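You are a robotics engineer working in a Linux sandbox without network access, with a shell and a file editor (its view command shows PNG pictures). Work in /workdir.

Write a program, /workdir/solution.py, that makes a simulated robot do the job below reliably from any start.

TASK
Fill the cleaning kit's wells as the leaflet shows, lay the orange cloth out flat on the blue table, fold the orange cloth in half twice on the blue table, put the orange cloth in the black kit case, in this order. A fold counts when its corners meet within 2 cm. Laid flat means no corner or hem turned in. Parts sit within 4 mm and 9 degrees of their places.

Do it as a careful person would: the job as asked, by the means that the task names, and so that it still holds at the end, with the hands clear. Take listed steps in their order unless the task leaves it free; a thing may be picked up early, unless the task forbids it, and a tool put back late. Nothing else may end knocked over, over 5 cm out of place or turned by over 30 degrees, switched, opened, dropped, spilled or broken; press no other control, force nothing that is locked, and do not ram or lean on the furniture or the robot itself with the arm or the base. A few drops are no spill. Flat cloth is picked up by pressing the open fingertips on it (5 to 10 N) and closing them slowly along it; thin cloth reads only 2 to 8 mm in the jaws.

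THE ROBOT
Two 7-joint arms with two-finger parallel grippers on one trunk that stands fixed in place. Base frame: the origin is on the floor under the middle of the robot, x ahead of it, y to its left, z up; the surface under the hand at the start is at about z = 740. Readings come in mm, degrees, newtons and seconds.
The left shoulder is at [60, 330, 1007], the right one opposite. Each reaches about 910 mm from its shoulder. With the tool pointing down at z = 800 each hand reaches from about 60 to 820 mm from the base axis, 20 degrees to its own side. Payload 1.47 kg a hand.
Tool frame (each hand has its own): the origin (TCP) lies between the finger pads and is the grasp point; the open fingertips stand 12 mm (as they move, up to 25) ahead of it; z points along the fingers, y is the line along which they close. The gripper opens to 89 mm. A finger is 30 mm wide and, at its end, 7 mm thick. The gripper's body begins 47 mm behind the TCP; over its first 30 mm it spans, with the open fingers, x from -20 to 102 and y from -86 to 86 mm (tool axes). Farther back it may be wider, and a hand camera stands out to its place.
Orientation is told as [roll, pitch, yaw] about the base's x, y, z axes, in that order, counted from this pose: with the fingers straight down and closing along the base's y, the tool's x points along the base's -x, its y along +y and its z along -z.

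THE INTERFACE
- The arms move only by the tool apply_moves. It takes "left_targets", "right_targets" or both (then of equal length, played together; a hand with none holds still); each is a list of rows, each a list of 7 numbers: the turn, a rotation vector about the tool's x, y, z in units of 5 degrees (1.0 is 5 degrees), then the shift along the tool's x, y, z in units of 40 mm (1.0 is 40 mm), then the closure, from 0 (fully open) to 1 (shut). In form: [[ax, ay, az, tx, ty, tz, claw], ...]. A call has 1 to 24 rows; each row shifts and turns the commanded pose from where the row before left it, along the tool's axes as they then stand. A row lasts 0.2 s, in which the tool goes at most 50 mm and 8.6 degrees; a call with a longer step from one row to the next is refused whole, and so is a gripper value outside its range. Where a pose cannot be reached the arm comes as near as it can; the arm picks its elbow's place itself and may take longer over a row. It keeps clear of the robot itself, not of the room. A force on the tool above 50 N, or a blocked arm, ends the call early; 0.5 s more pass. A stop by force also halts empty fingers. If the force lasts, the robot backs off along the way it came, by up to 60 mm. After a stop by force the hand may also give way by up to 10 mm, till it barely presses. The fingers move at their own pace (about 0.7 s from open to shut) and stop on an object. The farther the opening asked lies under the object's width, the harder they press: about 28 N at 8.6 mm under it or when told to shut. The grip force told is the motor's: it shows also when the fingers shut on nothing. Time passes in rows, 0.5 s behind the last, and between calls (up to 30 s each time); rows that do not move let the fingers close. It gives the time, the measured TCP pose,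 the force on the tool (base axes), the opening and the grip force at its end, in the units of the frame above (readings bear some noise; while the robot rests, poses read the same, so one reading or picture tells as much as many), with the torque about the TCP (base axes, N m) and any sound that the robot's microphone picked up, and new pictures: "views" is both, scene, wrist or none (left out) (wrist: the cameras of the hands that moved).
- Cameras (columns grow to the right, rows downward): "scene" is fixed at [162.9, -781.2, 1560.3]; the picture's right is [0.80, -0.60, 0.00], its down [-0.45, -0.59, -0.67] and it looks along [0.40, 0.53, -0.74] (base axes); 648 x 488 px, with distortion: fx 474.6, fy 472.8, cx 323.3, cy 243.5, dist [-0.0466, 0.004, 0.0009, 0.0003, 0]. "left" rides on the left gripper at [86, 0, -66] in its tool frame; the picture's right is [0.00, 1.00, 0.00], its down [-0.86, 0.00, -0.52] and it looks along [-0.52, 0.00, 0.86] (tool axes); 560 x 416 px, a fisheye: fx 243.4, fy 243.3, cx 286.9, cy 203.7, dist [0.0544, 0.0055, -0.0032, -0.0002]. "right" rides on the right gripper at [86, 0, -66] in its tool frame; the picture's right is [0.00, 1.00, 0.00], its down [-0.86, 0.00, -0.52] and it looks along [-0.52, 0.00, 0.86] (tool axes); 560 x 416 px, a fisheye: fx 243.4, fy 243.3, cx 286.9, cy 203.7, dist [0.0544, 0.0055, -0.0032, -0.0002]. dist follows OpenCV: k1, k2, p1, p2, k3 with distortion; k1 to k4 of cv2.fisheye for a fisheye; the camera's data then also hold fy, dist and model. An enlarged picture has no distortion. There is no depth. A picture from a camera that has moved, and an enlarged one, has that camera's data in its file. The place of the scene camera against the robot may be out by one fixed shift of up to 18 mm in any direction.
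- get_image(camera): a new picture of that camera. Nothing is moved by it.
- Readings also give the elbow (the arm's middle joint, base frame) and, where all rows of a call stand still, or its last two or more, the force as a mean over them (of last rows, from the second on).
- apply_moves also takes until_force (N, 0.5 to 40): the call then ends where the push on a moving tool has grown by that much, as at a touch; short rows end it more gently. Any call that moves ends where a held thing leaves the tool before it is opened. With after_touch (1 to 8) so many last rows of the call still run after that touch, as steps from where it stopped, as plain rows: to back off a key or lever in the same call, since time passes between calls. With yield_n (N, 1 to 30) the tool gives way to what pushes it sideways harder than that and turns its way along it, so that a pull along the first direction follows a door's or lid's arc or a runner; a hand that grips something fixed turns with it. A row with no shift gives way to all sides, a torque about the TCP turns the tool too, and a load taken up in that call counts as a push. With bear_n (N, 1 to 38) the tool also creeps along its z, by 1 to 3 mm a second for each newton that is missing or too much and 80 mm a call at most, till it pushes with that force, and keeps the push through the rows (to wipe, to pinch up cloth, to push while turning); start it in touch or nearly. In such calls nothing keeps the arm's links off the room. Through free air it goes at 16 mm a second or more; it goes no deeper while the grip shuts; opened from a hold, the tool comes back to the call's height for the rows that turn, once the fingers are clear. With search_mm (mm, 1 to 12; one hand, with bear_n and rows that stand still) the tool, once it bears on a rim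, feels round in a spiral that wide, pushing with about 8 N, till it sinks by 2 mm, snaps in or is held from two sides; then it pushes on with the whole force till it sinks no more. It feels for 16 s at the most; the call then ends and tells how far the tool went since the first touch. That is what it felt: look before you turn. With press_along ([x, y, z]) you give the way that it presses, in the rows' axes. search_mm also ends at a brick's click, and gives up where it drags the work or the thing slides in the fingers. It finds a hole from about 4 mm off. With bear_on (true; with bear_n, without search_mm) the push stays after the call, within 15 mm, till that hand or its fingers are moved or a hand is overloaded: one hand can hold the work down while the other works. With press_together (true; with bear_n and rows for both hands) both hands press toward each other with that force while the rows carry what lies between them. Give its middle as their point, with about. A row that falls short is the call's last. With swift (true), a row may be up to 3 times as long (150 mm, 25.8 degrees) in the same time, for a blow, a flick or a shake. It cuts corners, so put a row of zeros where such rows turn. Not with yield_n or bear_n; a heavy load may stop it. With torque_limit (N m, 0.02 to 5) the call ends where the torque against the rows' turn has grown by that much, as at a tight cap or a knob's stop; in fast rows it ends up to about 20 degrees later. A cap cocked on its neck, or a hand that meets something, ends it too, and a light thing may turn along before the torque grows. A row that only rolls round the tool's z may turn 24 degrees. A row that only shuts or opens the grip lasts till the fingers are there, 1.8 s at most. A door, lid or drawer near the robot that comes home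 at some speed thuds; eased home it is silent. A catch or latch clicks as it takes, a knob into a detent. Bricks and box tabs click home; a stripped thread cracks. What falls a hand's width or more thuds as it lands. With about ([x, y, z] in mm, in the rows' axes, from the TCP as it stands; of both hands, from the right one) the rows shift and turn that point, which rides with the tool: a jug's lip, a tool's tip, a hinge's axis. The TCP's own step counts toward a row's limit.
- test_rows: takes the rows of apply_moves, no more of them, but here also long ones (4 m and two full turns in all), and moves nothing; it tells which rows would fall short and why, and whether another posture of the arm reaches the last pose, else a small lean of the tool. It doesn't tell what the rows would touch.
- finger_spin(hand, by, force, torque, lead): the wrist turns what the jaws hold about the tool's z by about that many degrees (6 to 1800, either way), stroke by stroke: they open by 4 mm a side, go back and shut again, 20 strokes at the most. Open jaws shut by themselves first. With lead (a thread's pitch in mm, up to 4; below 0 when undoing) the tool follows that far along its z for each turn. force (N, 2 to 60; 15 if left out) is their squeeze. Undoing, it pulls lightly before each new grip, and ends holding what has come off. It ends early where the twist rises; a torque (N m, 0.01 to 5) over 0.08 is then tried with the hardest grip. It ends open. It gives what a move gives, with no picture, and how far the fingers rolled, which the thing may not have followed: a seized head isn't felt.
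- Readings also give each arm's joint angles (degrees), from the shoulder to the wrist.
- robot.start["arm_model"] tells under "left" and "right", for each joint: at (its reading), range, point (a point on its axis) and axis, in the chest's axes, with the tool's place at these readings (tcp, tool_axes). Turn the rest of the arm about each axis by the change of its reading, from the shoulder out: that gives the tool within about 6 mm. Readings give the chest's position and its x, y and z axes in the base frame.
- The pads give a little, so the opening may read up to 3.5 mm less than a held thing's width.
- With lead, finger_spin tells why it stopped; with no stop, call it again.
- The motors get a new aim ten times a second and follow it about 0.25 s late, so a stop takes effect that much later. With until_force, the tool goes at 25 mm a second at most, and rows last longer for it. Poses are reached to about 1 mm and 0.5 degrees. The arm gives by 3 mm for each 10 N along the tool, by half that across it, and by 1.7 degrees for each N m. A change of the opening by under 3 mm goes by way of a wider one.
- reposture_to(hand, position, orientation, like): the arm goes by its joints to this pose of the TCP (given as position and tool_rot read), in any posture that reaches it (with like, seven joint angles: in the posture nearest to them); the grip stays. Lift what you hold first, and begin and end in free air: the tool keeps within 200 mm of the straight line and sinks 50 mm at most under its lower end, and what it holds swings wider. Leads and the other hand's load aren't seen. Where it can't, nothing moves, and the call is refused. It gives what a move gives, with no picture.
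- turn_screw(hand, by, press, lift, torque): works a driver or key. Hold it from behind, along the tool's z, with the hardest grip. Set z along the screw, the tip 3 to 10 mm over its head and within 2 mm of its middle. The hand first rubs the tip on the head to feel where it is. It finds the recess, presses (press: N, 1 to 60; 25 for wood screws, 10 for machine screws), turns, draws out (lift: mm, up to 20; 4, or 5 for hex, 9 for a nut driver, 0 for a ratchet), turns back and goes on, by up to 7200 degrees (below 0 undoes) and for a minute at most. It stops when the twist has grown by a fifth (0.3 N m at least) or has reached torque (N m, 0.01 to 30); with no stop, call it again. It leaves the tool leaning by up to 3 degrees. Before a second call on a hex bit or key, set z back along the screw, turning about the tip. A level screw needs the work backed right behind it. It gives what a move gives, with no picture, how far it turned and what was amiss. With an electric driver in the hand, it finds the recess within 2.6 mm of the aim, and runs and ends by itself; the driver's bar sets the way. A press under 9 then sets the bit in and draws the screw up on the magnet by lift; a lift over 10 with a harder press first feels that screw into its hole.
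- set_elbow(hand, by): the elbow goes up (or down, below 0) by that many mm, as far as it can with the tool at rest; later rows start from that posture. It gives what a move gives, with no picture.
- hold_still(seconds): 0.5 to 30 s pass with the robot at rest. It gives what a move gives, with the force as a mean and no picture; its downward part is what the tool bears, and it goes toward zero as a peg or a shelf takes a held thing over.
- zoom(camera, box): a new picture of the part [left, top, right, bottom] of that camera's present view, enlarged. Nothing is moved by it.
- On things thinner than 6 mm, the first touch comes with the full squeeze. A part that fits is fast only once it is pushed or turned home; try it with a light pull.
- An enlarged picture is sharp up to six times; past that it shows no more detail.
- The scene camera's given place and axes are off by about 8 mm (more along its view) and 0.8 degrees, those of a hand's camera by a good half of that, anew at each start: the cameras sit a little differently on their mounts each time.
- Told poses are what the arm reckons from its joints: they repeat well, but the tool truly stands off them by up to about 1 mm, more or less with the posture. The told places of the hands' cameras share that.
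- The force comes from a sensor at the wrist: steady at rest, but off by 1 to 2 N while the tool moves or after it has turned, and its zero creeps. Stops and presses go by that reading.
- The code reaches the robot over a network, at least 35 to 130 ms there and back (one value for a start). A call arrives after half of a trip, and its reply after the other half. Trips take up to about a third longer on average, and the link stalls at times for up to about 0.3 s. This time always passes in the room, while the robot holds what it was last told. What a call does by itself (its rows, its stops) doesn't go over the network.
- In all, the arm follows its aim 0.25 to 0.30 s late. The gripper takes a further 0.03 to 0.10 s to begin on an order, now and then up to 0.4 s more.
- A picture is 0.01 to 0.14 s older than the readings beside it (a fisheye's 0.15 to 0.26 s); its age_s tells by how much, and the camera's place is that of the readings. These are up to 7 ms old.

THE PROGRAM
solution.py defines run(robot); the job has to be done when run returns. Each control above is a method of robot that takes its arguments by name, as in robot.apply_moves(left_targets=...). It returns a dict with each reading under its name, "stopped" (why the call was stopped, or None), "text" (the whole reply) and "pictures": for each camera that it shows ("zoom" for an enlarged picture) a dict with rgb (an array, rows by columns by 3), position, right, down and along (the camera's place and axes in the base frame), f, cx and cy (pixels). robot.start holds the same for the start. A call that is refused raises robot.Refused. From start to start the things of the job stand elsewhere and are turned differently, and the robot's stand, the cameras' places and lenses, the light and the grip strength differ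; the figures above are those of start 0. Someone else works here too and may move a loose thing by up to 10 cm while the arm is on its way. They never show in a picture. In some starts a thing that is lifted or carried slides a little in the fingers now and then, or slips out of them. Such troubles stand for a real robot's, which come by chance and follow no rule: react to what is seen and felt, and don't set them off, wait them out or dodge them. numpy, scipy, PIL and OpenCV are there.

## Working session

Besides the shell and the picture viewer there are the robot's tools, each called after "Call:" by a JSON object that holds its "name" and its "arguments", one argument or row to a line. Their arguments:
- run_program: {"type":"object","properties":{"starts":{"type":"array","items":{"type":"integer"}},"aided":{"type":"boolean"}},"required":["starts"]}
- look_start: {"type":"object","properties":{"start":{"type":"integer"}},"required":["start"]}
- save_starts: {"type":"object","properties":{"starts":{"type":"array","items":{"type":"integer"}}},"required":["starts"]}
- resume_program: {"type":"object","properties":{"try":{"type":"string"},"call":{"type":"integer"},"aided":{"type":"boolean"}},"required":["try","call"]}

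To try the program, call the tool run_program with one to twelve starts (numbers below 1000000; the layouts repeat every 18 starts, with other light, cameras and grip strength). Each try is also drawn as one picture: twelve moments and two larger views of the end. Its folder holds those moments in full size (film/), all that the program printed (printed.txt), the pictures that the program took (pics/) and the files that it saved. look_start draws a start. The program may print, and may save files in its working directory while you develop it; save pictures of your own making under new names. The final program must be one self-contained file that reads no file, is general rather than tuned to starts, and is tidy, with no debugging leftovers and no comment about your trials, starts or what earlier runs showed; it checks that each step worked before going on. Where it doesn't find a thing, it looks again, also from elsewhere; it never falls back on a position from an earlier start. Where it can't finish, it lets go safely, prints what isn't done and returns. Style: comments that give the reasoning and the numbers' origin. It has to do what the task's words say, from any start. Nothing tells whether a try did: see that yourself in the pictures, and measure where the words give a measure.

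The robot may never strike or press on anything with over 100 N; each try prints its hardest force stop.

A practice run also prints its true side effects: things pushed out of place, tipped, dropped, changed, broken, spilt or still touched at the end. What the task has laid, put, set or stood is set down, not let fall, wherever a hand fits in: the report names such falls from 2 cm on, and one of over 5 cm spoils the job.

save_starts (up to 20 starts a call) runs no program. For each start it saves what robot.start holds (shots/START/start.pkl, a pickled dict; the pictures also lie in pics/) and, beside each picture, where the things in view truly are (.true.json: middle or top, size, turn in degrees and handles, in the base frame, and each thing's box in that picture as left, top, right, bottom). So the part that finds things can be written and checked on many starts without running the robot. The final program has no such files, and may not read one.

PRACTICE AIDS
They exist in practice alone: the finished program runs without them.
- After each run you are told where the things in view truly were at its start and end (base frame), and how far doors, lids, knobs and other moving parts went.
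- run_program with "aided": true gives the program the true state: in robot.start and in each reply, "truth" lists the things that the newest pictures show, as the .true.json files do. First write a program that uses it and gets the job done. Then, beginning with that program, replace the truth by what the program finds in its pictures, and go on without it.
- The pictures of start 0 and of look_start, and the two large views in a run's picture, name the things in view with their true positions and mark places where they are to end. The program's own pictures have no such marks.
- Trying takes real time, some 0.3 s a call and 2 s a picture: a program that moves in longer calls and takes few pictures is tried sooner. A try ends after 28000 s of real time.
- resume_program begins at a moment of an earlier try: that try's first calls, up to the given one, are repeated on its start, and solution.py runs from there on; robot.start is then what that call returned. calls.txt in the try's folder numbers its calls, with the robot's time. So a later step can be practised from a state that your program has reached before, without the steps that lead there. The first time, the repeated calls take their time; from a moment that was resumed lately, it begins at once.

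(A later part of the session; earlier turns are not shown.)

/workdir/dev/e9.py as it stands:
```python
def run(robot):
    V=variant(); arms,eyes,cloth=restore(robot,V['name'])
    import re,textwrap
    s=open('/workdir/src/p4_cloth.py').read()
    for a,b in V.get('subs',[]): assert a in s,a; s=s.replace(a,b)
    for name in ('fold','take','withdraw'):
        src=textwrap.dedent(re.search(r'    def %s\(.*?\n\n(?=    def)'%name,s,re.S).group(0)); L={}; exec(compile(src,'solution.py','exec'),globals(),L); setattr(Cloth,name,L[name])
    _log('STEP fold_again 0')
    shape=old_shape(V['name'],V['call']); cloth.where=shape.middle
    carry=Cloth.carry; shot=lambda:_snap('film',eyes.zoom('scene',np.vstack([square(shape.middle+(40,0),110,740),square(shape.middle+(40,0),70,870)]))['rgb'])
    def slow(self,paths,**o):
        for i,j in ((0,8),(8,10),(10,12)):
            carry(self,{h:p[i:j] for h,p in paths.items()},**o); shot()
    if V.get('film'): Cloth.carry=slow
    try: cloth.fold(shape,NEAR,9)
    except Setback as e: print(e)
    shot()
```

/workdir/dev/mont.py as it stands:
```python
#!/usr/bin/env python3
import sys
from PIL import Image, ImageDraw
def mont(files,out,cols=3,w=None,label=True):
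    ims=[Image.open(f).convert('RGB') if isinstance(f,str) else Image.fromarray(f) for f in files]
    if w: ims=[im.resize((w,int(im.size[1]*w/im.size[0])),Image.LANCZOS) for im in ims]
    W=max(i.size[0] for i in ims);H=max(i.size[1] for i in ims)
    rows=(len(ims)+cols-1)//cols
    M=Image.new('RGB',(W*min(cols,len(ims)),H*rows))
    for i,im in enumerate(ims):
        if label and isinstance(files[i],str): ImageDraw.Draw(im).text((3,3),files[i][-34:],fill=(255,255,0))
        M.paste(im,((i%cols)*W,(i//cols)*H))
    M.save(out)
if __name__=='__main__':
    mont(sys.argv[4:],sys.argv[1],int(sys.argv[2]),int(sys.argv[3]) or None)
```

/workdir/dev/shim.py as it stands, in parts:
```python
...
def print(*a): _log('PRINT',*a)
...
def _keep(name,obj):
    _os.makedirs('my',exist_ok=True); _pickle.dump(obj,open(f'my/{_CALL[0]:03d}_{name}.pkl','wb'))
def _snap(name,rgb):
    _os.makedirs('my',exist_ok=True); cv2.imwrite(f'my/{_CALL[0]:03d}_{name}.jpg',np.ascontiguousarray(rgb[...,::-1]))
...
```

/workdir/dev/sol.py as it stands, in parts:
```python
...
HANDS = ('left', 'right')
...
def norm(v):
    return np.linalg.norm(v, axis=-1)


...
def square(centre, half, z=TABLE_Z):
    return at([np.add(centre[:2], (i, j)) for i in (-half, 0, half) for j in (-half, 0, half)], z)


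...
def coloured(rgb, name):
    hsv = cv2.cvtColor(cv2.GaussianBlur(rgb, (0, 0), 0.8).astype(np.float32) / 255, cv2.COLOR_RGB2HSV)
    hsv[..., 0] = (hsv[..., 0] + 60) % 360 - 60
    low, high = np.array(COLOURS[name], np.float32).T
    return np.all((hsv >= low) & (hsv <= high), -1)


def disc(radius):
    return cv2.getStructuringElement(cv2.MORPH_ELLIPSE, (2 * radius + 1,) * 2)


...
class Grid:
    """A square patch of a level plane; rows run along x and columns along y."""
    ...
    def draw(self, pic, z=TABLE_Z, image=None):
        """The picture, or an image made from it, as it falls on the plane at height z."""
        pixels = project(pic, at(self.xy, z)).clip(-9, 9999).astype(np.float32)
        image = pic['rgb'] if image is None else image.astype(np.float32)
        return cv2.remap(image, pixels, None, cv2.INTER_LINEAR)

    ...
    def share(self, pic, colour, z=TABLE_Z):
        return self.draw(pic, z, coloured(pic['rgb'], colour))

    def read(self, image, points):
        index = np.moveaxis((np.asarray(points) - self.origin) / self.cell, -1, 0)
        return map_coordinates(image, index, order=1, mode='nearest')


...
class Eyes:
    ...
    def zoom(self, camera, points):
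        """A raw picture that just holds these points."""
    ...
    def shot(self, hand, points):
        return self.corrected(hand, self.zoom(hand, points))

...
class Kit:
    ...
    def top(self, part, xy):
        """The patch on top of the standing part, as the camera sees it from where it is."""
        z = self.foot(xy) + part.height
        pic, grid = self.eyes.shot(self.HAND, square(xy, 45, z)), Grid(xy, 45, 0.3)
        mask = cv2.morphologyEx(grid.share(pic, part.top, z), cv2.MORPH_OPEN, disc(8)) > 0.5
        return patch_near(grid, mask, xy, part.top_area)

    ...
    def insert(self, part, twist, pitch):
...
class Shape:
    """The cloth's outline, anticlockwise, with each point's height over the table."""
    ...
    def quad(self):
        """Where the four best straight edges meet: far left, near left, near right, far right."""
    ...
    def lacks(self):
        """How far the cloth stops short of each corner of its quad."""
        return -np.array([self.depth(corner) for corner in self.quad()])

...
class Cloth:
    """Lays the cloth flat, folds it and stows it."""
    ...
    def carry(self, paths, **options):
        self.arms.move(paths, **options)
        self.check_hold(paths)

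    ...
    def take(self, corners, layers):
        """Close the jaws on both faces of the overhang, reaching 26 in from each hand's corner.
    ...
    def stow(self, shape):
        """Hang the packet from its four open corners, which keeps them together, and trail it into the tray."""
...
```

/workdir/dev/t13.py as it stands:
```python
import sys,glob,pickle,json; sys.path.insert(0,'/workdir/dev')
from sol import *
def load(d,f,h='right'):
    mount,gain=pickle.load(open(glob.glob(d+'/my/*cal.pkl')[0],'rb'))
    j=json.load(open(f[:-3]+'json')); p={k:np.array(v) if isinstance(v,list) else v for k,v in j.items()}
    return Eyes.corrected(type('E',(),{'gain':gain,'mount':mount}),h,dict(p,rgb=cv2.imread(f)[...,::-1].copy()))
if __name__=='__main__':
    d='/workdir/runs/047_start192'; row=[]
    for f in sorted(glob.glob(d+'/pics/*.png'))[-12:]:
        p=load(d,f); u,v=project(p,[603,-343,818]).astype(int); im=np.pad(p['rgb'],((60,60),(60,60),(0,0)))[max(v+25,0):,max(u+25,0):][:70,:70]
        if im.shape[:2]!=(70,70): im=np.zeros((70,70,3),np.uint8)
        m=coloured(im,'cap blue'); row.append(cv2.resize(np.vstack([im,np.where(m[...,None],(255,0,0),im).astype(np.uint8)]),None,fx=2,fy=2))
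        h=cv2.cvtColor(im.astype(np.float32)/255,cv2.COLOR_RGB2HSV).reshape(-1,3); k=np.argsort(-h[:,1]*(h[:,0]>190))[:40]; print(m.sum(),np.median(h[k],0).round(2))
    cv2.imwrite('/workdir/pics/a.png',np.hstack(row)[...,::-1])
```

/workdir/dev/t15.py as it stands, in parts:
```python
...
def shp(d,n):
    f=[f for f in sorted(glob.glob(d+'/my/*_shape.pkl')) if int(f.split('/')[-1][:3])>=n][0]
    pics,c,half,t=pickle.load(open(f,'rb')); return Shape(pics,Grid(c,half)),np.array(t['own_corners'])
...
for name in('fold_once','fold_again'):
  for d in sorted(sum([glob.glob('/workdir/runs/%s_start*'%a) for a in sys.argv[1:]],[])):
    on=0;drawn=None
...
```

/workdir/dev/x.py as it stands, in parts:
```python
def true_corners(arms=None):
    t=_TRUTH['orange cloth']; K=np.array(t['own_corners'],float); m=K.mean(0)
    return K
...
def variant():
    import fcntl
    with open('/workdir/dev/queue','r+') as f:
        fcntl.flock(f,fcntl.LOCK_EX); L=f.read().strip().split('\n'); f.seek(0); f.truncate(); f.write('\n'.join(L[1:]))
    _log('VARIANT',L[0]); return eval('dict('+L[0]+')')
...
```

View /workdir/pics/a.png

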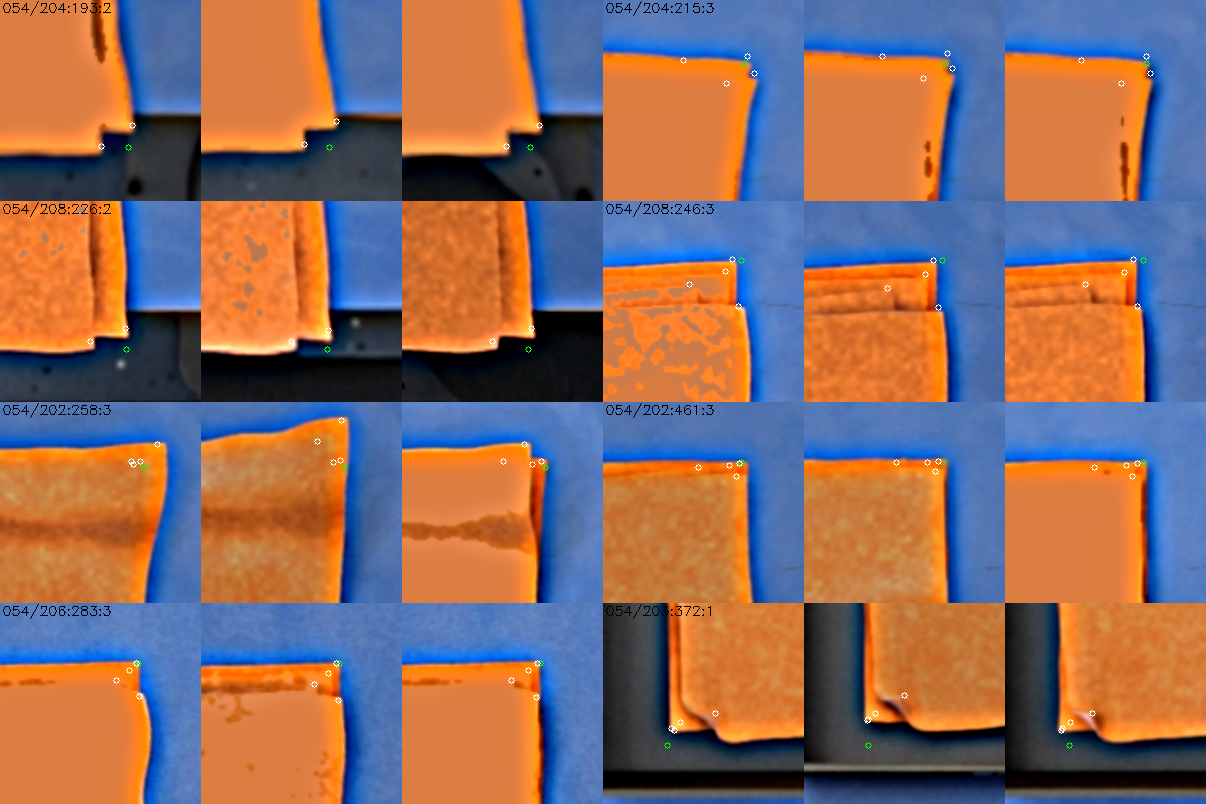

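```bash
cd /workdir && cat > dev/F3 <<'E'
#!/usr/bin/env python3
# F3 step globs: held corners (mean for fold 2, right one for fold 1) relative to the right fingertips at close | carry; then their moves at open | withdraw; far corner relative to tips at the end
import sys,glob,re,numpy as np
R=[]
for d in sorted(sum([glob.glob('/workdir/runs/'+g.replace('/','_start')) for g in sys.argv[2:]],[])):
    on=0; K=None; S={}
    for l in open(d+'/log.txt'):
        w=l.split()
        if l.startswith('STEP') and w[1]!='slide': on=w[1]==sys.argv[1]; S={}
        m=re.search(r'\|orange \((\[.*?\])',l)
        if m: K=np.reshape(eval(m.group(1)),(4,3))
        if on and w[0]=='SHAPE':
            sides=np.array(eval(re.search(r'sides (\[.*?\])',l).group(1)))
            if 'end' not in S: s0=sides; continue
            K0=S['0']; o=np.argsort(K0[:,0]); near,far=o[:2],o[2:]
            if sys.argv[1]=='fold_once': near,far=near[[K0[near,1].argmin()]],far[[K0[far,1].argmin()]]
            g=lambda k,I:S[k][I].mean(0); j=lambda v:','.join('%3d'%round(x) for x in v)
            v=[g('0',near)[:2]-S['tclose'][:2],g('close',near)-S['tclose'],g('carry',near)-S['tcarry'],g('open',near)-g('carry',near),(g('end',near)-g('open',near))[:2],(g('end',near)-S['tcarry'])[:2],(g('carry',far)-S['tcarry'])[:2],(g('end',far)-g('carry',far))[:2],(g('end',near)-g('end',far))[:2],[sides[0]-s0[0]]]
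            R.append(np.concatenate(v)); names='pre close carry open out land far farmove off wide'.split()
            print('%-7s'%d[14:].replace('_start','/'),*['|%s'%j(x) for n,x in zip(names,v)]); S={}
        if not on or not w[0].isdigit(): continue
        g=[float(x) for x in re.findall(r' g([\d.]+)',l)]; m=re.search(r' r(\[.*?\])',l); tip=m and np.array(eval(m.group(1)))+[0,17.5,-17.5]
        if 'get_ready>travel' in w[2]: S={'0':K}
        elif re.search('take(>go|>grip)?$',w[2]): S['close']=K; S['tclose']=tip
        elif 'carry' in w[2]: S['carry']=K; S['tcarry']=tip
        elif 'withdraw' in w[2]: S['end' if 'open' in S else 'open']=K
print(names); print('mean',np.round(np.mean(R,0)).astype(int).tolist()); print('sd  ',np.round(np.std(R,0),1).tolist())
E
chmod +x dev/F3; dev/F3 fold_again '054/*'; dev/F3 fold_again '048/*' | tail -2;  dev/F3 fold_once '054/*' | tail -2; dev/F3 fold_once '048/*' | tail -2
```

```text
054/198 |  4,-30 |  4,-18, 18 | -8,-18, 16 |  4,  2,  0 |  6,-10 |  1,-25 |  6,-27 |  0,  0 | -4,  2 |  1
054/200 |  4,-34 |  8,-24, 25 | -7,-25, 26 | -3,  0, -1 | 11,-12 |  1,-38 | 14,-28 |  0,  0 |-14, -9 |  7
054/202 |  2,-30 |  4,-16, 18 | -3,-17, 18 |  0, -1,  6 |  9, -8 |  6,-26 |  8,-34 |  0,  0 | -2,  8 |  0
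054/202 |  7,-24 |  6,-13, 14 | -7,-14, 14 |  4,  2, -2 |  4, -8 |  1,-19 |  4,-26 |  0,  0 | -4,  8 |  1
054/203 |  6,-31 |  6,-19, 20 | -5,-19, 18 |  0,  0,  0 |  8, -8 |  4,-28 | 10,-31 |  0,  0 | -7,  4 |  0
054/204 |  8,-26 |  9,-16, 16 |-11,-16, 14 |  6,  1, -4 |  5, -6 |  0,-22 |  2,-40 |  0, -2 | -4, 21 |  9
054/206 |  6,-28 |  6,-16, 16 | -6,-16, 16 | -4,  0,  0 |  6, -9 | -4,-25 |  7,-28 |  0,  0 |-10,  4 |  2
054/208 |  6,-20 |  8,-12, 13 | -8,-14, 12 |  2, -4, -4 |  4, -4 | -2,-22 | 12,-28 |  0, -1 |-14,  8 |  9
054/209 |  2,-34 |  2,-18, 20 | -2,-19, 18 |  2,  1, -2 |  5,-10 |  6,-28 | 10,-30 |  1,  0 | -6,  2 |  0
054/210 |  6,-33 |  6,-20, 22 | -6,-20, 21 |  2,  2,  0 |  9,-10 |  4,-28 |  6,-30 |  0,  0 | -2,  3 |  2
054/211 |  4,-34 |  6,-22, 23 | -6,-22, 23 | -1,  0, -1 | 10,-10 |  2,-33 | 12,-32 |  0,  0 | -9, -1 |  0
054/213 |  4,-32 |  3,-18, 18 | -8,-18, 17 |  0,  1,  2 | 10,-10 |  2,-27 |  6,-32 |  0,  0 | -4,  5 |  2
['pre', 'close', 'carry', 'open', 'out', 'land', 'far', 'farmove', 'off', 'wide']
mean [5, -30, 5, -18, 18, -6, -18, 18, 1, 0, 0, 7, -9, 2, -27, 8, -31, 0, 0, -6, 4, 3]
sd   [1.7, 4.4, 2.0, 3.4, 3.4, 2.4, 3.0, 3.8, 2.7, 1.7, 2.7, 2.4, 2.2, 2.8, 4.8, 3.4, 3.7, 0.3, 0.6, 4.0, 6.7, 3.3]
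mean [4, -31, 5, -21, 21, -7, -21, 20, 4, 1, -1, 7, -10, 4, -30, 8, -32, 0, -1, -4, 3, 3]
sd   [2.1, 1.6, 3.5, 2.4, 2.5, 3.7, 2.5, 2.5, 2.8, 2.1, 1.9, 3.2, 2.6, 4.0, 5.0, 2.3, 2.7, 0.7, 1.7, 3.5, 5.7, 3.4]
mean [4, -25, 9, -21, 21, -10, -22, 21, 3, 4, -2, 9, -11, 2, -28, 8, -26, 0, 0, -6, -2, 3]
sd   [3.7, 2.6, 5.0, 1.8, 1.8, 5.0, 1.9, 2.2, 4.0, 3.4, 1.5, 2.9, 2.7, 3.1, 2.7, 3.6, 3.3, 0.4, 0.3, 4.4, 4.0, 3.0]
mean [3, -25, 8, -21, 21, -10, -22, 21, 6, 4, -1, 10, -11, 6, -29, 7, -29, 0, 0, -2, 0, 1]
sd   [2.4, 3.1, 3.2, 2.1, 2.2, 3.1, 2.2, 1.9, 5.1, 2.5, 2.3, 4.1, 2.2, 4.1, 3.2, 4.2, 3.1, 0.3, 1.0, 5.1, 3.1, 2.2]
```

```bash
cd /workdir
python3 - <<'E'
s=open('dev/e9.py').read()
s=s.replace("    if V.get('film'): Cloth.carry=slow\n","""    if V.get('film'): Cloth.carry=slow
    def peek(self,paths,**o):
        far=shape.quad()[::3]
        for i,j in ((0,8),(8,9),(9,10),(10,12)):
            carry(self,{h:p[i:j] for h,p in paths.items()},**o)
            for h,c in zip(HANDS,far):
                p=eyes.shot(h,np.vstack([square(c-(20,0),55),square(c-(20,0),30,790)])); _snap('peek'+h,p['rgb']); _keep('peek'+h,(p,c,_TRUTH.get('orange cloth')))
    if V.get('peek'): Cloth.carry=peek
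""")
open('dev/e9.py','w').write(s)
E
dev/B dev/e9.py; echo "name='048_start189',call=221,peek=1" > dev/queue
```

```text
1575 dev/sol.py
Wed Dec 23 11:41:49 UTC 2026
```

Call:
{"name": "resume_program", "arguments": {
  "try": "048_start189",
  "call": 221,
  "aided": true
}}

```text
start 189: the program ran to its end; ended at 510 s after 36 calls; force stops 0; side effects: none; picture: runs/055_start189/film.png
truly, at the start (base frame, mm): solvent bottle middle [555.0, -192.0, 784.0], turned -25.0 degrees; swab tube middle [607.0, -64.0, 781.0], turned 114.0 degrees; reel cleaner middle [578.0, 102.0, 776.0], turned 12.0 degrees; orange cloth middle [485.0, 337.0, 759.0], its own corners [[421.0, 406.0, 751.0], [480.0, 346.0, 741.0], [425.0, 300.0, 745.0], [563.0, 425.0, 741.0]], 27% lying open; blue table top [580.0, 150.0, 740.0], turned -90.0 degrees; black kit case top [390.0, -104.0, 744.0], turned -90.0 degrees
truly, at the end (base frame, mm): solvent bottle middle [450.0, -242.0, 787.0], turned -70.0 degrees; swab tube middle [390.0, -243.0, 785.0], turned 38.0 degrees; reel cleaner middle [329.0, -242.0, 780.0], turned -90.0 degrees; orange cloth middle [421.0, 333.0, 744.0], its own corners [[495.0, 264.0, 743.0], [496.0, 263.0, 741.0], [484.0, 260.0, 745.0], [489.0, 264.0, 745.0]], 25% lying open; blue table top [580.0, 150.0, 740.0], turned -90.0 degrees; black kit case top [389.0, -104.0, 744.0], turned -90.0 degrees; black kit case middle [389.0, -140.0, 755.0], turned -90.0 degrees
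```

```bash
cd /workdir; python3 dev/mont.py pics/a.png 4 300 runs/055_start189/my/*peekleft.jpg runs/055_start189/my/*peekright.jpg; grep CRASH runs/055_start189/log.txt
```

```text
(no output)
```

View /workdir/pics/a.png

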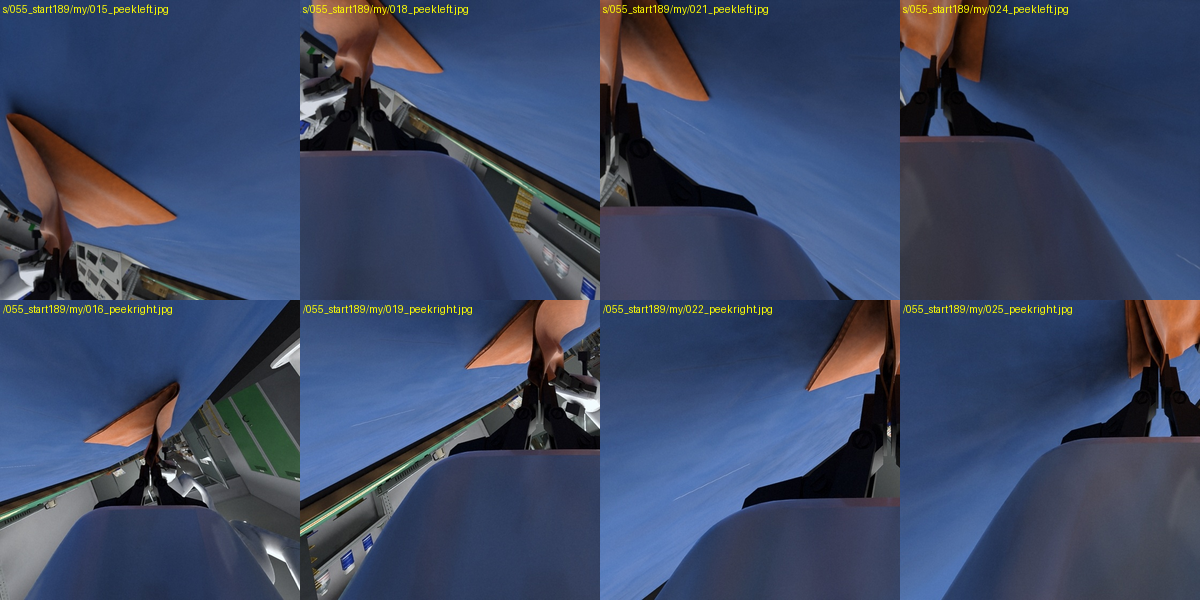

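```bash
cd /workdir && python3 - <<'E'
s=open('dev/e9.py').read()
s=s.replace("    if V.get('peek')","""    def every(self,paths,**o):
        far=shape.quad()[::3]
        for i in range(12):
            carry(self,{h:p[i:i+1] for h,p in paths.items()},**o); eyes.zoom('scene',square(far.mean(0),190))
            for h,c in zip(HANDS,far):
                if i>8: p=eyes.shot(h,square(c-(10,0),45)); _snap('peek'+h,p['rgb']); _keep('peek'+h,(p,c,_TRUTH.get('orange cloth')))
    if V.get('every'): Cloth.carry=every
    if V.get('peek')""").replace("NEAR,9)","NEAR,V.get('on',3))")
open('dev/e9.py','w').write(s)
E
dev/B dev/e9.py; echo "name='054_start204',call=161,every=1,on=1" > dev/queue
```

```text
1575 dev/sol.py
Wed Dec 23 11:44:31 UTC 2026
```

Call:
{"name": "resume_program", "arguments": {
  "try": "054_start204",
  "call": 161,
  "aided": true
}}

```text
start 204: the program ran to its end; ended at 398 s after 53 calls; force stops 0; side effects: none; picture: runs/056_start204/film.png
truly, at the start (base frame, mm): solvent bottle middle [772.0, -178.0, 784.0], turned -80.0 degrees; swab tube middle [632.0, -241.0, 781.0], turned -50.0 degrees; reel cleaner middle [650.0, -147.0, 776.0], turned -125.0 degrees; orange cloth middle [637.0, 254.0, 761.0], its own corners [[560.0, 306.0, 745.0], [633.0, 255.0, 741.0], [591.0, 197.0, 751.0], [675.0, 352.0, 741.0]], 26% lying open; blue table top [680.0, 50.0, 740.0], turned -90.0 degrees; black kit case top [490.0, -204.0, 744.0], turned -90.0 degrees
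truly, at the end (base frame, mm): solvent bottle middle [553.0, -342.0, 787.0], turned 173.0 degrees; swab tube middle [492.0, -342.0, 785.0], turned -80.0 degrees; reel cleaner middle [430.0, -342.0, 780.0], turned 89.0 degrees; orange cloth middle [538.0, 196.0, 742.0], its own corners [[617.0, 53.0, 743.0], [604.0, 347.0, 744.0], [609.0, 341.0, 745.0], [607.0, 46.0, 744.0]], 52% lying open; blue table top [680.0, 50.0, 740.0], turned -90.0 degrees; black kit case top [490.0, -204.0, 744.0], turned -90.0 degrees; black kit case middle [490.0, -240.0, 755.0], turned -90.0 degrees
```

```bash
cd /workdir; python3 dev/mont.py pics/a.png 7 200 runs/056_start204/my/*scene.jpg; grep "CRASH\|DRAWN" runs/056_start204/log.txt; grep -o "^[0-9]* \|orange ([^)]*)" runs/056_start204/log.txt | tr -d '\n' | sed 's/)/\n/g; s/, /,/g' | sed -E 's/.* ([0-9]+) orange/\1/'
```

```text
DRAWN [-8.7, -2.9]
8 ([614,48,745,611,342,743,321,336,763,326,53,758],0.98
9 orange ([611,54,745,603,348,743,316,335,765,328,56,766],0.99
10 orange ([612,54,745,603,348,743,314,334,764,328,55,765],0.98
11 orange ([612,54,745,603,348,743,314,334,764,328,54,765],0.98
13 orange ([613,54,745,603,348,743,321,335,786,334,52,784],0.97
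14 orange ([613,54,745,603,348,743,321,335,787,334,52,784],0.97
15 orange ([613,54,745,603,348,743,338,335,809,350,50,804],0.92
17 orange ([613,54,745,603,348,743,362,335,829,371,48,819],0.86
18 orange ([613,54,745,603,348,743,362,335,828,371,48,819],0.86
19 orange ([613,54,745,603,348,743,391,336,843,398,48,833],0.76
21 orange ([613,54,745,603,348,743,424,336,854,430,46,843],0.66
23 orange ([613,54,745,603,348,743,461,337,857,463,46,846],0.62
25 orange ([613,54,745,603,348,743,496,337,852,496,45,843],0.58
27 orange ([613,54,746,603,348,743,528,338,837,527,46,828],0.52
28 orange ([613,54,745,603,348,743,528,338,837,527,46,828],0.52
29 orange ([613,54,746,603,348,743,555,337,816,553,46,809],0.52
31 orange ([613,54,746,603,348,743,578,338,795,573,48,790],0.52
33 orange ([613,54,746,603,348,743,578,338,795,573,48,789],0.52
34 orange ([613,54,746,603,348,743,578,338,795,573,48,790],0.52
35 orange ([614,54,746,603,347,743,592,337,780,586,51,777],0.51
36 orange ([614,54,746,603,347,743,592,337,780,586,50,777],0.51
37 orange ([614,54,746,603,348,743,592,337,780,586,51,777],0.52
38 orange ([614,54,746,603,348,743,593,337,780,586,51,777],0.52
39 orange ([617,54,746,604,347,743,598,335,777,591,54,778],0.51
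40 orange ([617,54,746,604,347,743,598,336,777,591,54,778],0.51
43 orange ([616,54,746,604,347,743,602,331,774,593,56,775],0.52
44 orange ([617,53,743,604,347,744,609,341,745,607,46,744],0.52
45 46 47 49 51 
```

View /workdir/pics/a.png

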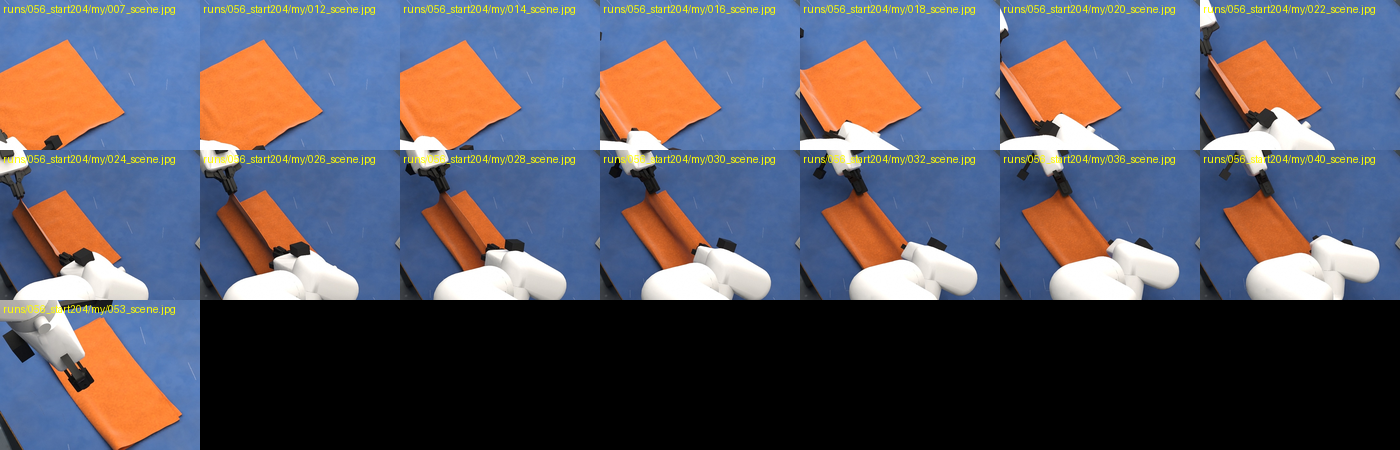

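```bash
cd /workdir && cat > dev/t18.py <<'E'
# collects (before, after) shapes of every fold and stow into dev/folds.pkl
import sys,glob,pickle,re,os; sys.path.insert(0,'/workdir/dev')
from sol import *
from multiprocessing import Pool
def shp(d,n):
    f=[f for f in sorted(glob.glob(d+'/my/*_shape.pkl')) if int(f.split('/')[-1][:3])>=n][0]
    pics,c,half,t=pickle.load(open(f,'rb')); s=Shape(pics,Grid(c,half)); s.K=np.array(t['own_corners']); s.file=f; return s
def one(d):
    on=0;drawn=None;out=[]
    for l in open(d+'/log.txt'):
        w=l.split()
        if w[0].isdigit(): n=int(w[0])
        if w[0]=='STEP' and w[1]!='slide': on=w[1] if w[1] in('fold_once','fold_again','stow') else 0; drawn=None
        if w[0]=='PRINT': on=0
        if on and w[0]=='DRAWN': drawn=np.array(eval(l[6:])); drawn=drawn[:,0] if drawn.ndim>1 else drawn
        if w[0]=='SHAPE':
            if on and drawn is not None: out.append((d[14:].replace('_start','/'),on,shp(d,last),shp(d,n),drawn)); on=0
            last=n
    return out
if __name__=='__main__':
    F='/workdir/dev/folds.pkl'; D=pickle.load(open(F,'rb')) if os.path.exists(F) else {}
    ds=[d for a in sys.argv[1:] for d in sorted(glob.glob('/workdir/runs/%s_start*'%a))]
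    with Pool(6) as p: D.update(zip(ds,p.map(one,ds)))
    pickle.dump(D,open(F,'wb')); print(sum(map(len,D.values())))
E
nproc; time python3 dev/t18.py 046 047 048 054
cat > dev/t19.py <<'E'
from t18 import *
D=pickle.load(open('/workdir/dev/folds.pkl','rb')); j=lambda v:','.join('%3d'%round(x) for x in np.ravel(v)); X=[];Y=[]
for L in D.values():
  for name,on,a,b,drawn in L:
    if on!='fold_once': continue
    o=np.argsort(a.K[:,0]); top,bot=o[:2],o[2:]; top=top[np.argsort(-a.K[top,1])]; bot=bot[np.argsort(-a.K[bot,1])]; off=b.K[top]-b.K[bot]
    s=b.sides(); sa=a.sides()
    for e in (0,1): X.append([abs(off[e,0]),2*s[1+2*e]-300,2*s[1+2*e]-sa[1+2*e],off[e,0],(b.quad()-a.quad())[3*e,0]-drawn[e]])
    Y.append([abs(off[:,1].mean()),abs(off[:,1]).max(),s[0]-sa[0],s[0]-297,drawn[0]-drawn[1],(b.K-a.K)[bot,1].mean(),off[:,1].mean()])
X=np.array(X);Y=np.array(Y); ok=X[:,0]<25
print(len(X),'depth resid',[(round((X[ok,i]-X[ok,0]).mean(),1),round((X[ok,i]-X[ok,0]).std(),1)) for i in(1,2)],'sd true',X[ok,0].std())
print('width resid',[(round((Y[:,i]-Y[:,0]).mean(),1),round((Y[:,i]-Y[:,0]).std(),1)) for i in(2,3)],Y[:,0].std())
for y in Y[abs(Y[:,4])>2.5]: print(j(y[4:]),end=' ; ')
print();print(' ; '.join(j(x[[3,1,4]]) for x in X[X[:,0]>8]))
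E
cd dev; python3 t19.py
```

```text
2
145
118 depth resid [(np.float64(-8.5), np.float64(13.6)), (np.float64(-5.9), np.float64(13.5))] sd true 2.8198444196428807
width resid [(np.float64(-0.5), np.float64(2.3)), (np.float64(-0.9), np.float64(2.5))] 2.146862919805968
-16, 11, -2 ;  -4, -6, -2 ;   5, -2,  0 ;   7, -8, -4 ;   3, -4,  4 ;  -6,  6, -2 ;  -7,  6, -2 ;   8, -9,  8 ; -13,  7, -8 ; -13, 10, -7 ; 
-10, -2,  0 ;  -9, -5,  0 ;  -9,-14, -2 ;   9, -4, 11 ;  11, -8,  7 ; -11, -3,  2 ; -13, -5,  9 ; -15, -1,  9
real	0m25.154s
user	0m42.154s
sys	0m6.202s
```

```bash
cd /workdir/dev; cat >> t19.py <<'E'
print(np.percentile(X[:,1]-X[:,0],[2,10,25,50,75,90,98]).round(1))
R=[]
for L in D.values():
  for name,on,a,b,drawn in L:
    if on=='fold_once': continue
    M=norm(b.K[:,None]-b.K).max(); k=3 if on=='fold_again' else 1; c=b.quad()[k]; near=norm(b.xy-c)<30
    R.append((M,name,on[-4:],j(np.ptp(b.K,axis=0)),'sides',j(b.sides()-148),'lack',j(b.lacks()),'h',j(np.percentile(b.height[near],[50,90]))))
for r in sorted(R)[::-1][:36]: print('%2.0f'%r[0],*r[1:])
print([int(r[0]) for r in sorted(R) if r[2]=='gain'])
E
python3 t19.py | tail -n +5
```

```text
[-21.4 -12.4  -9.1  -6.7  -3.9  -1.6   0.5]
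263 046/17 stow 215,151, 11 sides  14, 63, 23,  1 lack  42, 22,  3, 12 h   8,  9
32 046/0 stow  32,  6,  5 sides  -2, 17,  1,  3 lack   6, 12,  0,  6 h  11, 14
32 054/204 gain  13, 31,  3 sides   8,  7,  1, -1 lack  10,  2,  2,  1 h   2,  4
31 054/204 stow  30, 10,  2 sides   5, 14, -1, -5 lack  14,  2,  4,  9 h   9, 10
30 048/196 gain  24, 23, 17 sides  12,  0,  0, -6 lack  12,  2,  4,  3 h   8, 11
28 054/208 stow  26, 13,  3 sides  -6,  7,  2, -5 lack   4,  5,  3, 10 h   9, 12
28 046/8 stow  27,  6,  4 sides -13,  3, -9, -2 lack   6,  6,  7,  7 h   7, 11
26 054/202 gain   6, 15, 25 sides   2, -7,  4,-11 lack   4,  2,  2,  2 h  20, 27
25 054/208 gain  21, 23,  4 sides   9, -1, -1,  7 lack   5,  0,  2,  5 h   2,  4
23 054/203 stow   9, 18, 11 sides  -8,  3, -3, -4 lack   2,  9, 11, 14 h  11, 15
22 054/202 stow  21,  3,  4 sides  -6,  1,  1, -3 lack   5,  3, 10, 16 h   9, 13
21 048/183 stow   7, 17, 10 sides  -3,  8,  6,-11 lack   2, 10,  3, 15 h   7, 16
21 047/181 gain  19,  6,  5 sides   3,  1,  4,  5 lack   2,  2,  3,  4 h   6,  7
20 046/5 gain  14, 13,  7 sides   3,-12,  3,  0 lack   0,  3,  3,  4 h   5, 12
20 048/183 gain   6, 12, 17 sides   1, -8,  1, -7 lack   3,  2,  3,  3 h   8, 20
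19 054/202 gain   6, 19,  2 sides   1, -4,  3,  3 lack   1,  4,  4,  2 h   2,  3
19 048/184 stow  17,  8,  2 sides   0, 16,  5,-11 lack   7,  8,  3, 12 h   9, 15
19 054/200 gain  15, 12,  2 sides   8,  2,  3,  1 lack   1,  3,  1,  6 h   4,  5
18 047/196 gain   4, 17,  6 sides  12,  3,  3,  1 lack  10,  3,  2,  2 h   4,  6
18 046/17 gain  10, 15,  5 sides  10, -2, -3,  0 lack   1,  2,  1, 11 h   5,  5
17 046/4 gain  16,  4,  3 sides   6,  1,  3,  3 lack   1,  3,  2,  6 h   3,  6
17 048/194 gain  10,  7, 12 sides  10, 23,-139,-101 lack  16,  4,  0, -1 h  21, 62
16 047/2 gain  11, 11,  9 sides   0,  0,  1,  3 lack   1,  3,  3,  2 h   2,  2
16 046/8 gain  11, 12,  2 sides   8,  0,  1,  2 lack   2,  2,  3, 10 h   4,  5
16 054/206 gain  16, 11,  4 sides   0,  1,  3,  1 lack   2,  3,  1,  2 h   3,  7
16 048/184 gain   9, 16,  4 sides   2,  0,  2, -4 lack   4,  5,  3,  2 h   4,  5
16 054/209 stow  15, 10,  4 sides   6,  0,-15,  4 lack   4,  2,  2,  8 h  11, 23
16 048/192 stow  11,  8,  9 sides  -7, 11,  7, -6 lack   5,  8,  4, 17 h  11, 15
16 054/200 stow  10, 12,  3 sides  -8, 13, 10,-14 lack   7,  9,  6, 13 h   7,  8
15 054/213 stow   8,  8, 12 sides  -3,  4,  5,  1 lack   2,  9, 14, 14 h  13, 16
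15 047/186 gain  13,  8,  4 sides   3, -1,  1,  1 lack   0,  3,  2,  7 h   4,  6
15 048/196 stow   9,  7, 10 sides  -1, 11,  7,-13 lack   9,  4,  3, 10 h  11, 17
15 048/187 stow  13,  7,  5 sides  -7,  2,  5,  0 lack   1,  6,  4,  9 h  12, 14
14 046/7 stow   9,  5, 13 sides  -1,  3,  5,-31 lack   5,  5,  3,  9 h  10, 12
14 047/188 gain  10,  8, 10 sides  -1, -1,  2,  1 lack   2,  3,  2,  1 h   2,  5
14 046/3 gain  12,  3,  6 sides   1,  1,  5,  2 lack   0,  4,  3,  3 h   5,  9
[7, 7, 7, 7, 8, 8, 8, 8, 8, 9, 9, 9, 9, 9, 9, 9, 9, 10, 10, 10, 10, 10, 10, 10, 11, 11, 11, 11, 11, 11, 12, 12, 12, 13, 13, 14, 15, 16, 16, 16, 16, 16, 16, 17, 18, 18, 19, 19, 20, 20, 24, 26, 29, 31]
```

```bash
cd /workdir/dev; cat > t20.py <<'E'
import sys,glob,re,numpy as np
np.set_printoptions(precision=2,suppress=True)
B=sys.argv[1:]
for step in('fold_once','fold_again'):
  R=[]
  for bi,b in enumerate(B):
   for d in sorted(glob.glob(f'/workdir/runs/{b}_start*')):
    on=0;K=None;S={}
    for l in open(d+'/log.txt'):
        w=l.split()
        if l.startswith('STEP') and w[1]!='slide': on=w[1]==step; S={}
        m=re.search(r'\|orange \((\[.*?\])',l)
        if m: K=np.reshape(eval(m.group(1)),(4,3))
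        if on and w[0]=='DRAWN': v=np.array(eval(l[6:])); S['d']=v[:,0] if v.ndim>1 else v
        if on and w[0]=='SHAPE' and 'end' in S:
            K0=S['0']; o=np.argsort(K0[:,0]); near,far=o[:2],o[2:]; near=near[np.argsort(-K0[near,1])]; far=far[np.argsort(-K0[far,1])]
            off=(K[near]-K[far])[:,:2]; sh=(S['close']-K0)[far][:,:2]; rest=(K-S['close'])[far][:,:2]
            G=[[0],[1]] if step=='fold_once' else [[0,1]]
            for g in G: R.append([bi,*off[g].mean(0),S['d'][g].mean(),S['d'][::-1][g].mean(),S['d'][0]-S['d'][1],sh[g,1].mean(),S['t'][-1][1]-S['t'][0][1],rest[g,0].mean(),(K0[near[g],2]).mean()-740])
            S={}
        if not on or not w[0].isdigit(): continue
        m=re.search(r' r(\[.*?\])',l); g=[float(x) for x in re.findall(r' g([\d.]+)',l)]
        if 'get_ready>travel' in w[2]: S={'0':K,'t':[]}
        elif re.search('take(>go|>grip)?$',w[2]):
            S['close']=K
            if g[-1]<8: S['t'].append(np.array(eval(m.group(1))))
        elif 'withdraw' in w[2]: S['end']=K
  R=np.array(R); R=R[(abs(R[:,1:3])<18).all(1)]; I=np.eye(len(B))[R[:,0].astype(int)]; N='b offx offy drawn other diff ysh relief rest z'.split(); print(step,len(R),'rest mean/sd',[(round(R[R[:,0]==i,8].mean(),1).item(),round(R[R[:,0]==i,8].std(),1).item()) for i in range(len(B))])
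  for t,cols in((1,[]),(1,[3]),(1,[3,4]),(1,[3,9]),(2,[]),(2,[5]),(2,[6]),(2,[7]),(2,[3]),(2,[6,3,7]),(2,[9])):
    if step=='fold_again' and 4 in cols: continue
    A=np.column_stack([I,R[:,cols]]); c=np.linalg.lstsq(A,R[:,t],rcond=None)[0]; print(' ',N[t],[N[i] for i in cols],c,'sd %.2f'%(R[:,t]-A@c).std())
E
python3 t20.py 047 048 054
```

```text
fold_once 93 rest mean/sd [(1.8, 1.6), (1.6, 2.0), (1.9, 2.7)]
  offx [] [-2.21 -0.89 -4.79] sd 3.82
  offx ['drawn'] [-2.73 -1.09 -5.28 -0.32] sd 3.70
  offx ['drawn', 'other'] [-2.2  -0.89 -4.78 -0.5   0.51] sd 3.42
  offx ['drawn', 'z'] [-2.95 -1.68 -5.8  -0.33 -0.17] sd 3.58
  offy [] [ 0.46 -0.18 -1.42] sd 3.19
  offy ['diff'] [ 0.94 -0.33 -0.13  0.6 ] sd 2.59
  offy ['ysh'] [ 1.1  -0.24 -0.31 -0.67] sd 2.62
  offy ['relief'] [-0.03 -0.67 -1.91 -1.18] sd 3.05
  offy ['drawn'] [ 0.74 -0.07 -1.15  0.18] sd 3.15
  offy ['ysh', 'drawn', 'relief'] [ 0.6  -0.62 -0.78 -0.69 -0.14 -0.69] sd 2.54
  offy ['z'] [ 0.25 -0.75 -1.91 -0.16] sd 3.07
fold_again 41 rest mean/sd [(-0.3, 0.9), (0.3, 1.1), (0.7, 1.8)]
  offx [] [-4.6  -4.27 -6.77] sd 3.62
  offx ['drawn'] [-5.16 -5.76 -8.75 -0.37] sd 3.34
  offx ['drawn', 'z'] [-5.15 -5.47 -8.18 -0.34 -0.33] sd 3.18
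  offy [] [3.05 3.38 3.  ] sd 5.27
  offy ['diff'] [1.95 2.8  2.07 1.87] sd 4.87
  offy ['ysh'] [ 2.94  3.36  3.19 -0.22] sd 5.25
  offy ['relief'] [1.64 1.25 1.36 1.28] sd 5.15
  offy ['drawn'] [ 2.12  0.92 -0.28 -0.62] sd 4.73
  offy ['ysh', 'drawn', 'relief'] [ 1.71  0.33 -0.7   0.04 -0.59  0.43] sd 4.72
  offy ['z'] [ 2.98  3.72  3.85 -0.67] sd 4.82
```

```bash
cd /workdir; grep "SURVEY\|TOP\|PRINT" runs/054_start207/log.txt | sed -n 8,16p | cut -c1-200; grep -h "SURVEY" runs/04[0-8]_*/log.txt runs/054*/log.txt | python3 -c "
import sys,re,collections
H=collections.defaultdict(collections.Counter)
for l in sys.stdin:
    d=eval(re.search(r'\{.*\}',l).group(0)); s=eval(l[l.rindex('['):])
    for k,i in(('solv',0),('swab',1),('reel',2)):
        if k in d and not s[i]: H[k][(d[k][2]-740)//5*5]+=1
for k in H: print(k,sorted(H[k].items()))
"; ls runs/054_start207/pics | tail -12 | tr '\n' ' '
```

```text
PRINT swab tube: stopped in row 16 (right hand): the held thing left the tool; the commanded pose is now the measured one
SURVEY case [390.0, -140.8] 269.8 {'solv': [451, -244, 819], 'swab': [395, -137, 750], 'reel': [581, 103, 779]} [1, 0, 0]
PRINT swab tube: it was moved
SURVEY case [389.6, -140.5] 270.1 {'solv': [451, -244, 821], 'swab': [398, -140, 752], 'reel': [582, 103, 780]} [1, 0, 0]
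PRINT swab tube: it was moved
SURVEY case [389.8, -141.0] 269.9 {'solv': [452, -244, 824], 'swab': [400, -139, 756], 'reel': [581, 103, 779]} [1, 0, 0]
PRINT swab tube: it was moved
SURVEY case [389.8, -140.9] 269.8 {'solv': [451, -246, 812], 'swab': [396, -139, 748], 'reel': [581, 103, 778]} [1, 0, 0]
PRINT swab tube: it was moved
solv [(25, 3), (65, 1), (70, 6), (75, 19), (80, 56), (85, 6)]
swab [(-5, 5), (0, 17), (5, 6), (10, 14), (15, 13), (20, 33), (25, 38), (30, 43), (35, 24), (45, 4), (50, 1), (70, 1)]
reel [(15, 10), (20, 3), (30, 3), (35, 39), (40, 132), (45, 104), (50, 13)]
281_zoom.json 281_zoom.png 283_zoom.json 283_zoom.png 285_zoom.json 285_zoom.png 287_zoom.json 287_zoom.png 288_zoom.json 288_zoom.png 301_zoom.json 301_zoom.png 
```

```bash
cd /workdir/dev; cat > t17.py <<'E'
from t13 import *
d='/workdir/runs/054_start207'; row=[]
for n in (287,288):
    p=load(d,f'{d}/pics/{n}_zoom.png'); g=Grid((398,-139),70,.4); im=g.draw(p,755.5); m=g.share(p,'amber',755.5)>.5
    row+=[im,np.where(m[...,None],(255,0,255),im).astype(np.uint8)]
    g=Grid((398,-139),95); mask=g.share(p,'amber',755.5); mask = cv2.morphologyEx(cv2.morphologyEx(mask, cv2.MORPH_OPEN, disc(2)), cv2.MORPH_CLOSE, disc(14)); print(cv2.connectedComponentsWithStats((mask>.5).astype(np.uint8))[2][1:],65*23)
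    h=cv2.cvtColor(im.astype(np.float32)/255,cv2.COLOR_RGB2HSV).reshape(-1,3); k=(h[:,0]>20)&(h[:,0]<70)&(h[:,1]>.25)&(h[:,2]>.2); print(np.percentile(h[k],[5,25,50,75,95],axis=0).round(2).T)
cv2.imwrite('/workdir/pics/a.png',np.hstack(row)[...,::-1])
E
python3 t17.py
```

```text
[] 1495
[[23.23 23.23 23.23 37.89 47.44]
 [ 0.61  0.7   0.7   0.7   0.98]
 [ 0.4   0.78  0.86  0.86  0.86]]
[[ 70  82  49  16 144]] 1495
[[23.23 23.23 23.23 41.21 47.66]
 [ 0.54  0.7   0.7   0.7   0.99]
 [ 0.35  0.74  0.86  0.86  0.86]]
```

View /workdir/pics/a.png

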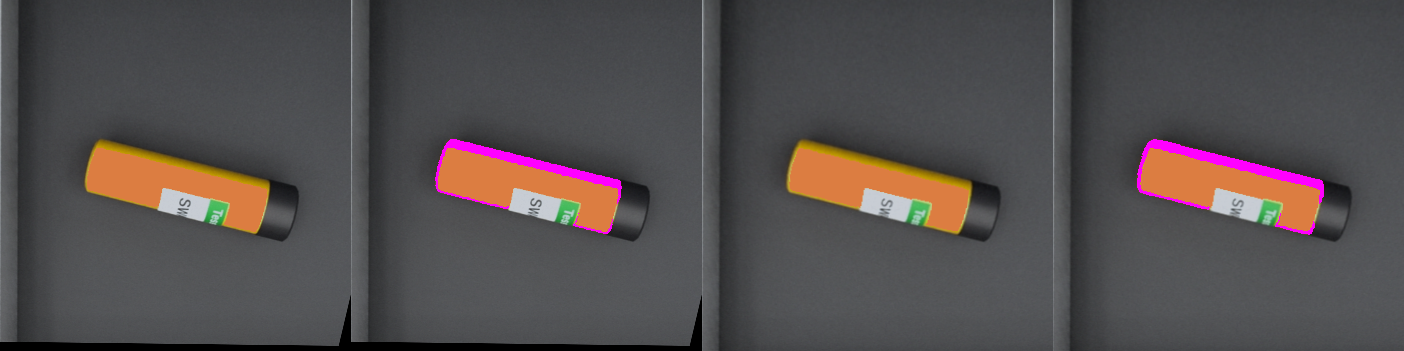

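```bash
cd /workdir/dev; cat > t17.py <<'E'
from t13 import *
np.set_printoptions(precision=2,suppress=True)
for r in ('048_start192','048_start194','054_start207','054_start204','054_start206','048_start181','048_start196','054_start210','054_start213','046_start17'):
    d=f'/workdir/runs/{r}'; fs=sorted(glob.glob(d+'/pics/*.png'))
    mount,gain=pickle.load(open(glob.glob(d+'/my/*cal.pkl')[0],'rb'))
    C=[];T=[]
    for f in fs[8:45]+fs[-3:]:
        j=json.load(open(f[:-3]+'json'))
        if j['position'][2]>1400 or j['position'][1]>60: continue
        rgb=np.clip(cv2.imread(f)[...,::-1]*gain['right'],0,255).astype(np.uint8); hsv=cv2.cvtColor(cv2.GaussianBlur(rgb,(0,0),.8).astype(np.float32)/255,cv2.COLOR_RGB2HSV)
        a=cv2.morphologyEx(coloured(rgb,'amber').astype(np.uint8),cv2.MORPH_OPEN,disc(1))>0; o=coloured(rgb,'orange'); n,lab=cv2.connectedComponents((a|o).astype(np.uint8))
        for k in np.unique(lab[a]):
            m=lab==k; (C if (o&m).sum()>.3*m.sum() and m.sum()>(0.12*j['f'])**2 else T).extend(hsv[m&a])
    f=lambda X:(len(X),np.percentile(np.array(X)[:,0],[5,50,95]).round(),np.percentile(np.array(X)[:,1],[2,10,25,50,95,99.5])) if X else ''
    print(r[-3:],'C',*f(C),'T',*f(T))
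E
python3 t17.py
```

```text
192 C 331 [35. 37. 39.] [0.51 0.52 0.53 0.56 0.6  0.61] T 10905 [45. 47. 50.] [0.52 0.57 0.65 0.72 0.87 0.96]
194 C 654 [35. 36. 39.] [0.5  0.51 0.52 0.54 0.6  0.62] T 22844 [38. 48. 52.] [0.51 0.53 0.57 0.64 0.8  0.93]
207 C T 79544 [43. 49. 59.] [0.54 0.64 0.74 0.85 0.99 1.  ]
204 C T 17065 [42. 45. 47.] [0.52 0.59 0.69 0.79 0.91 0.99]
206 C T 13522 [41. 44. 46.] [0.52 0.58 0.68 0.77 0.91 0.97]
181 C T 11241 [41. 44. 46.] [0.52 0.58 0.67 0.76 0.91 0.97]
196 C T 20209 [40. 43. 45.] [0.52 0.57 0.66 0.74 0.88 0.97]
210 C T 16526 [45. 47. 49.] [0.51 0.58 0.66 0.74 0.9  0.97]
213 C T 12181 [42. 45. 47.] [0.52 0.57 0.65 0.74 0.89 0.94]
t17 C T 9723 [42. 45. 47.] [0.52 0.59 0.68 0.78 0.92 0.97]
```

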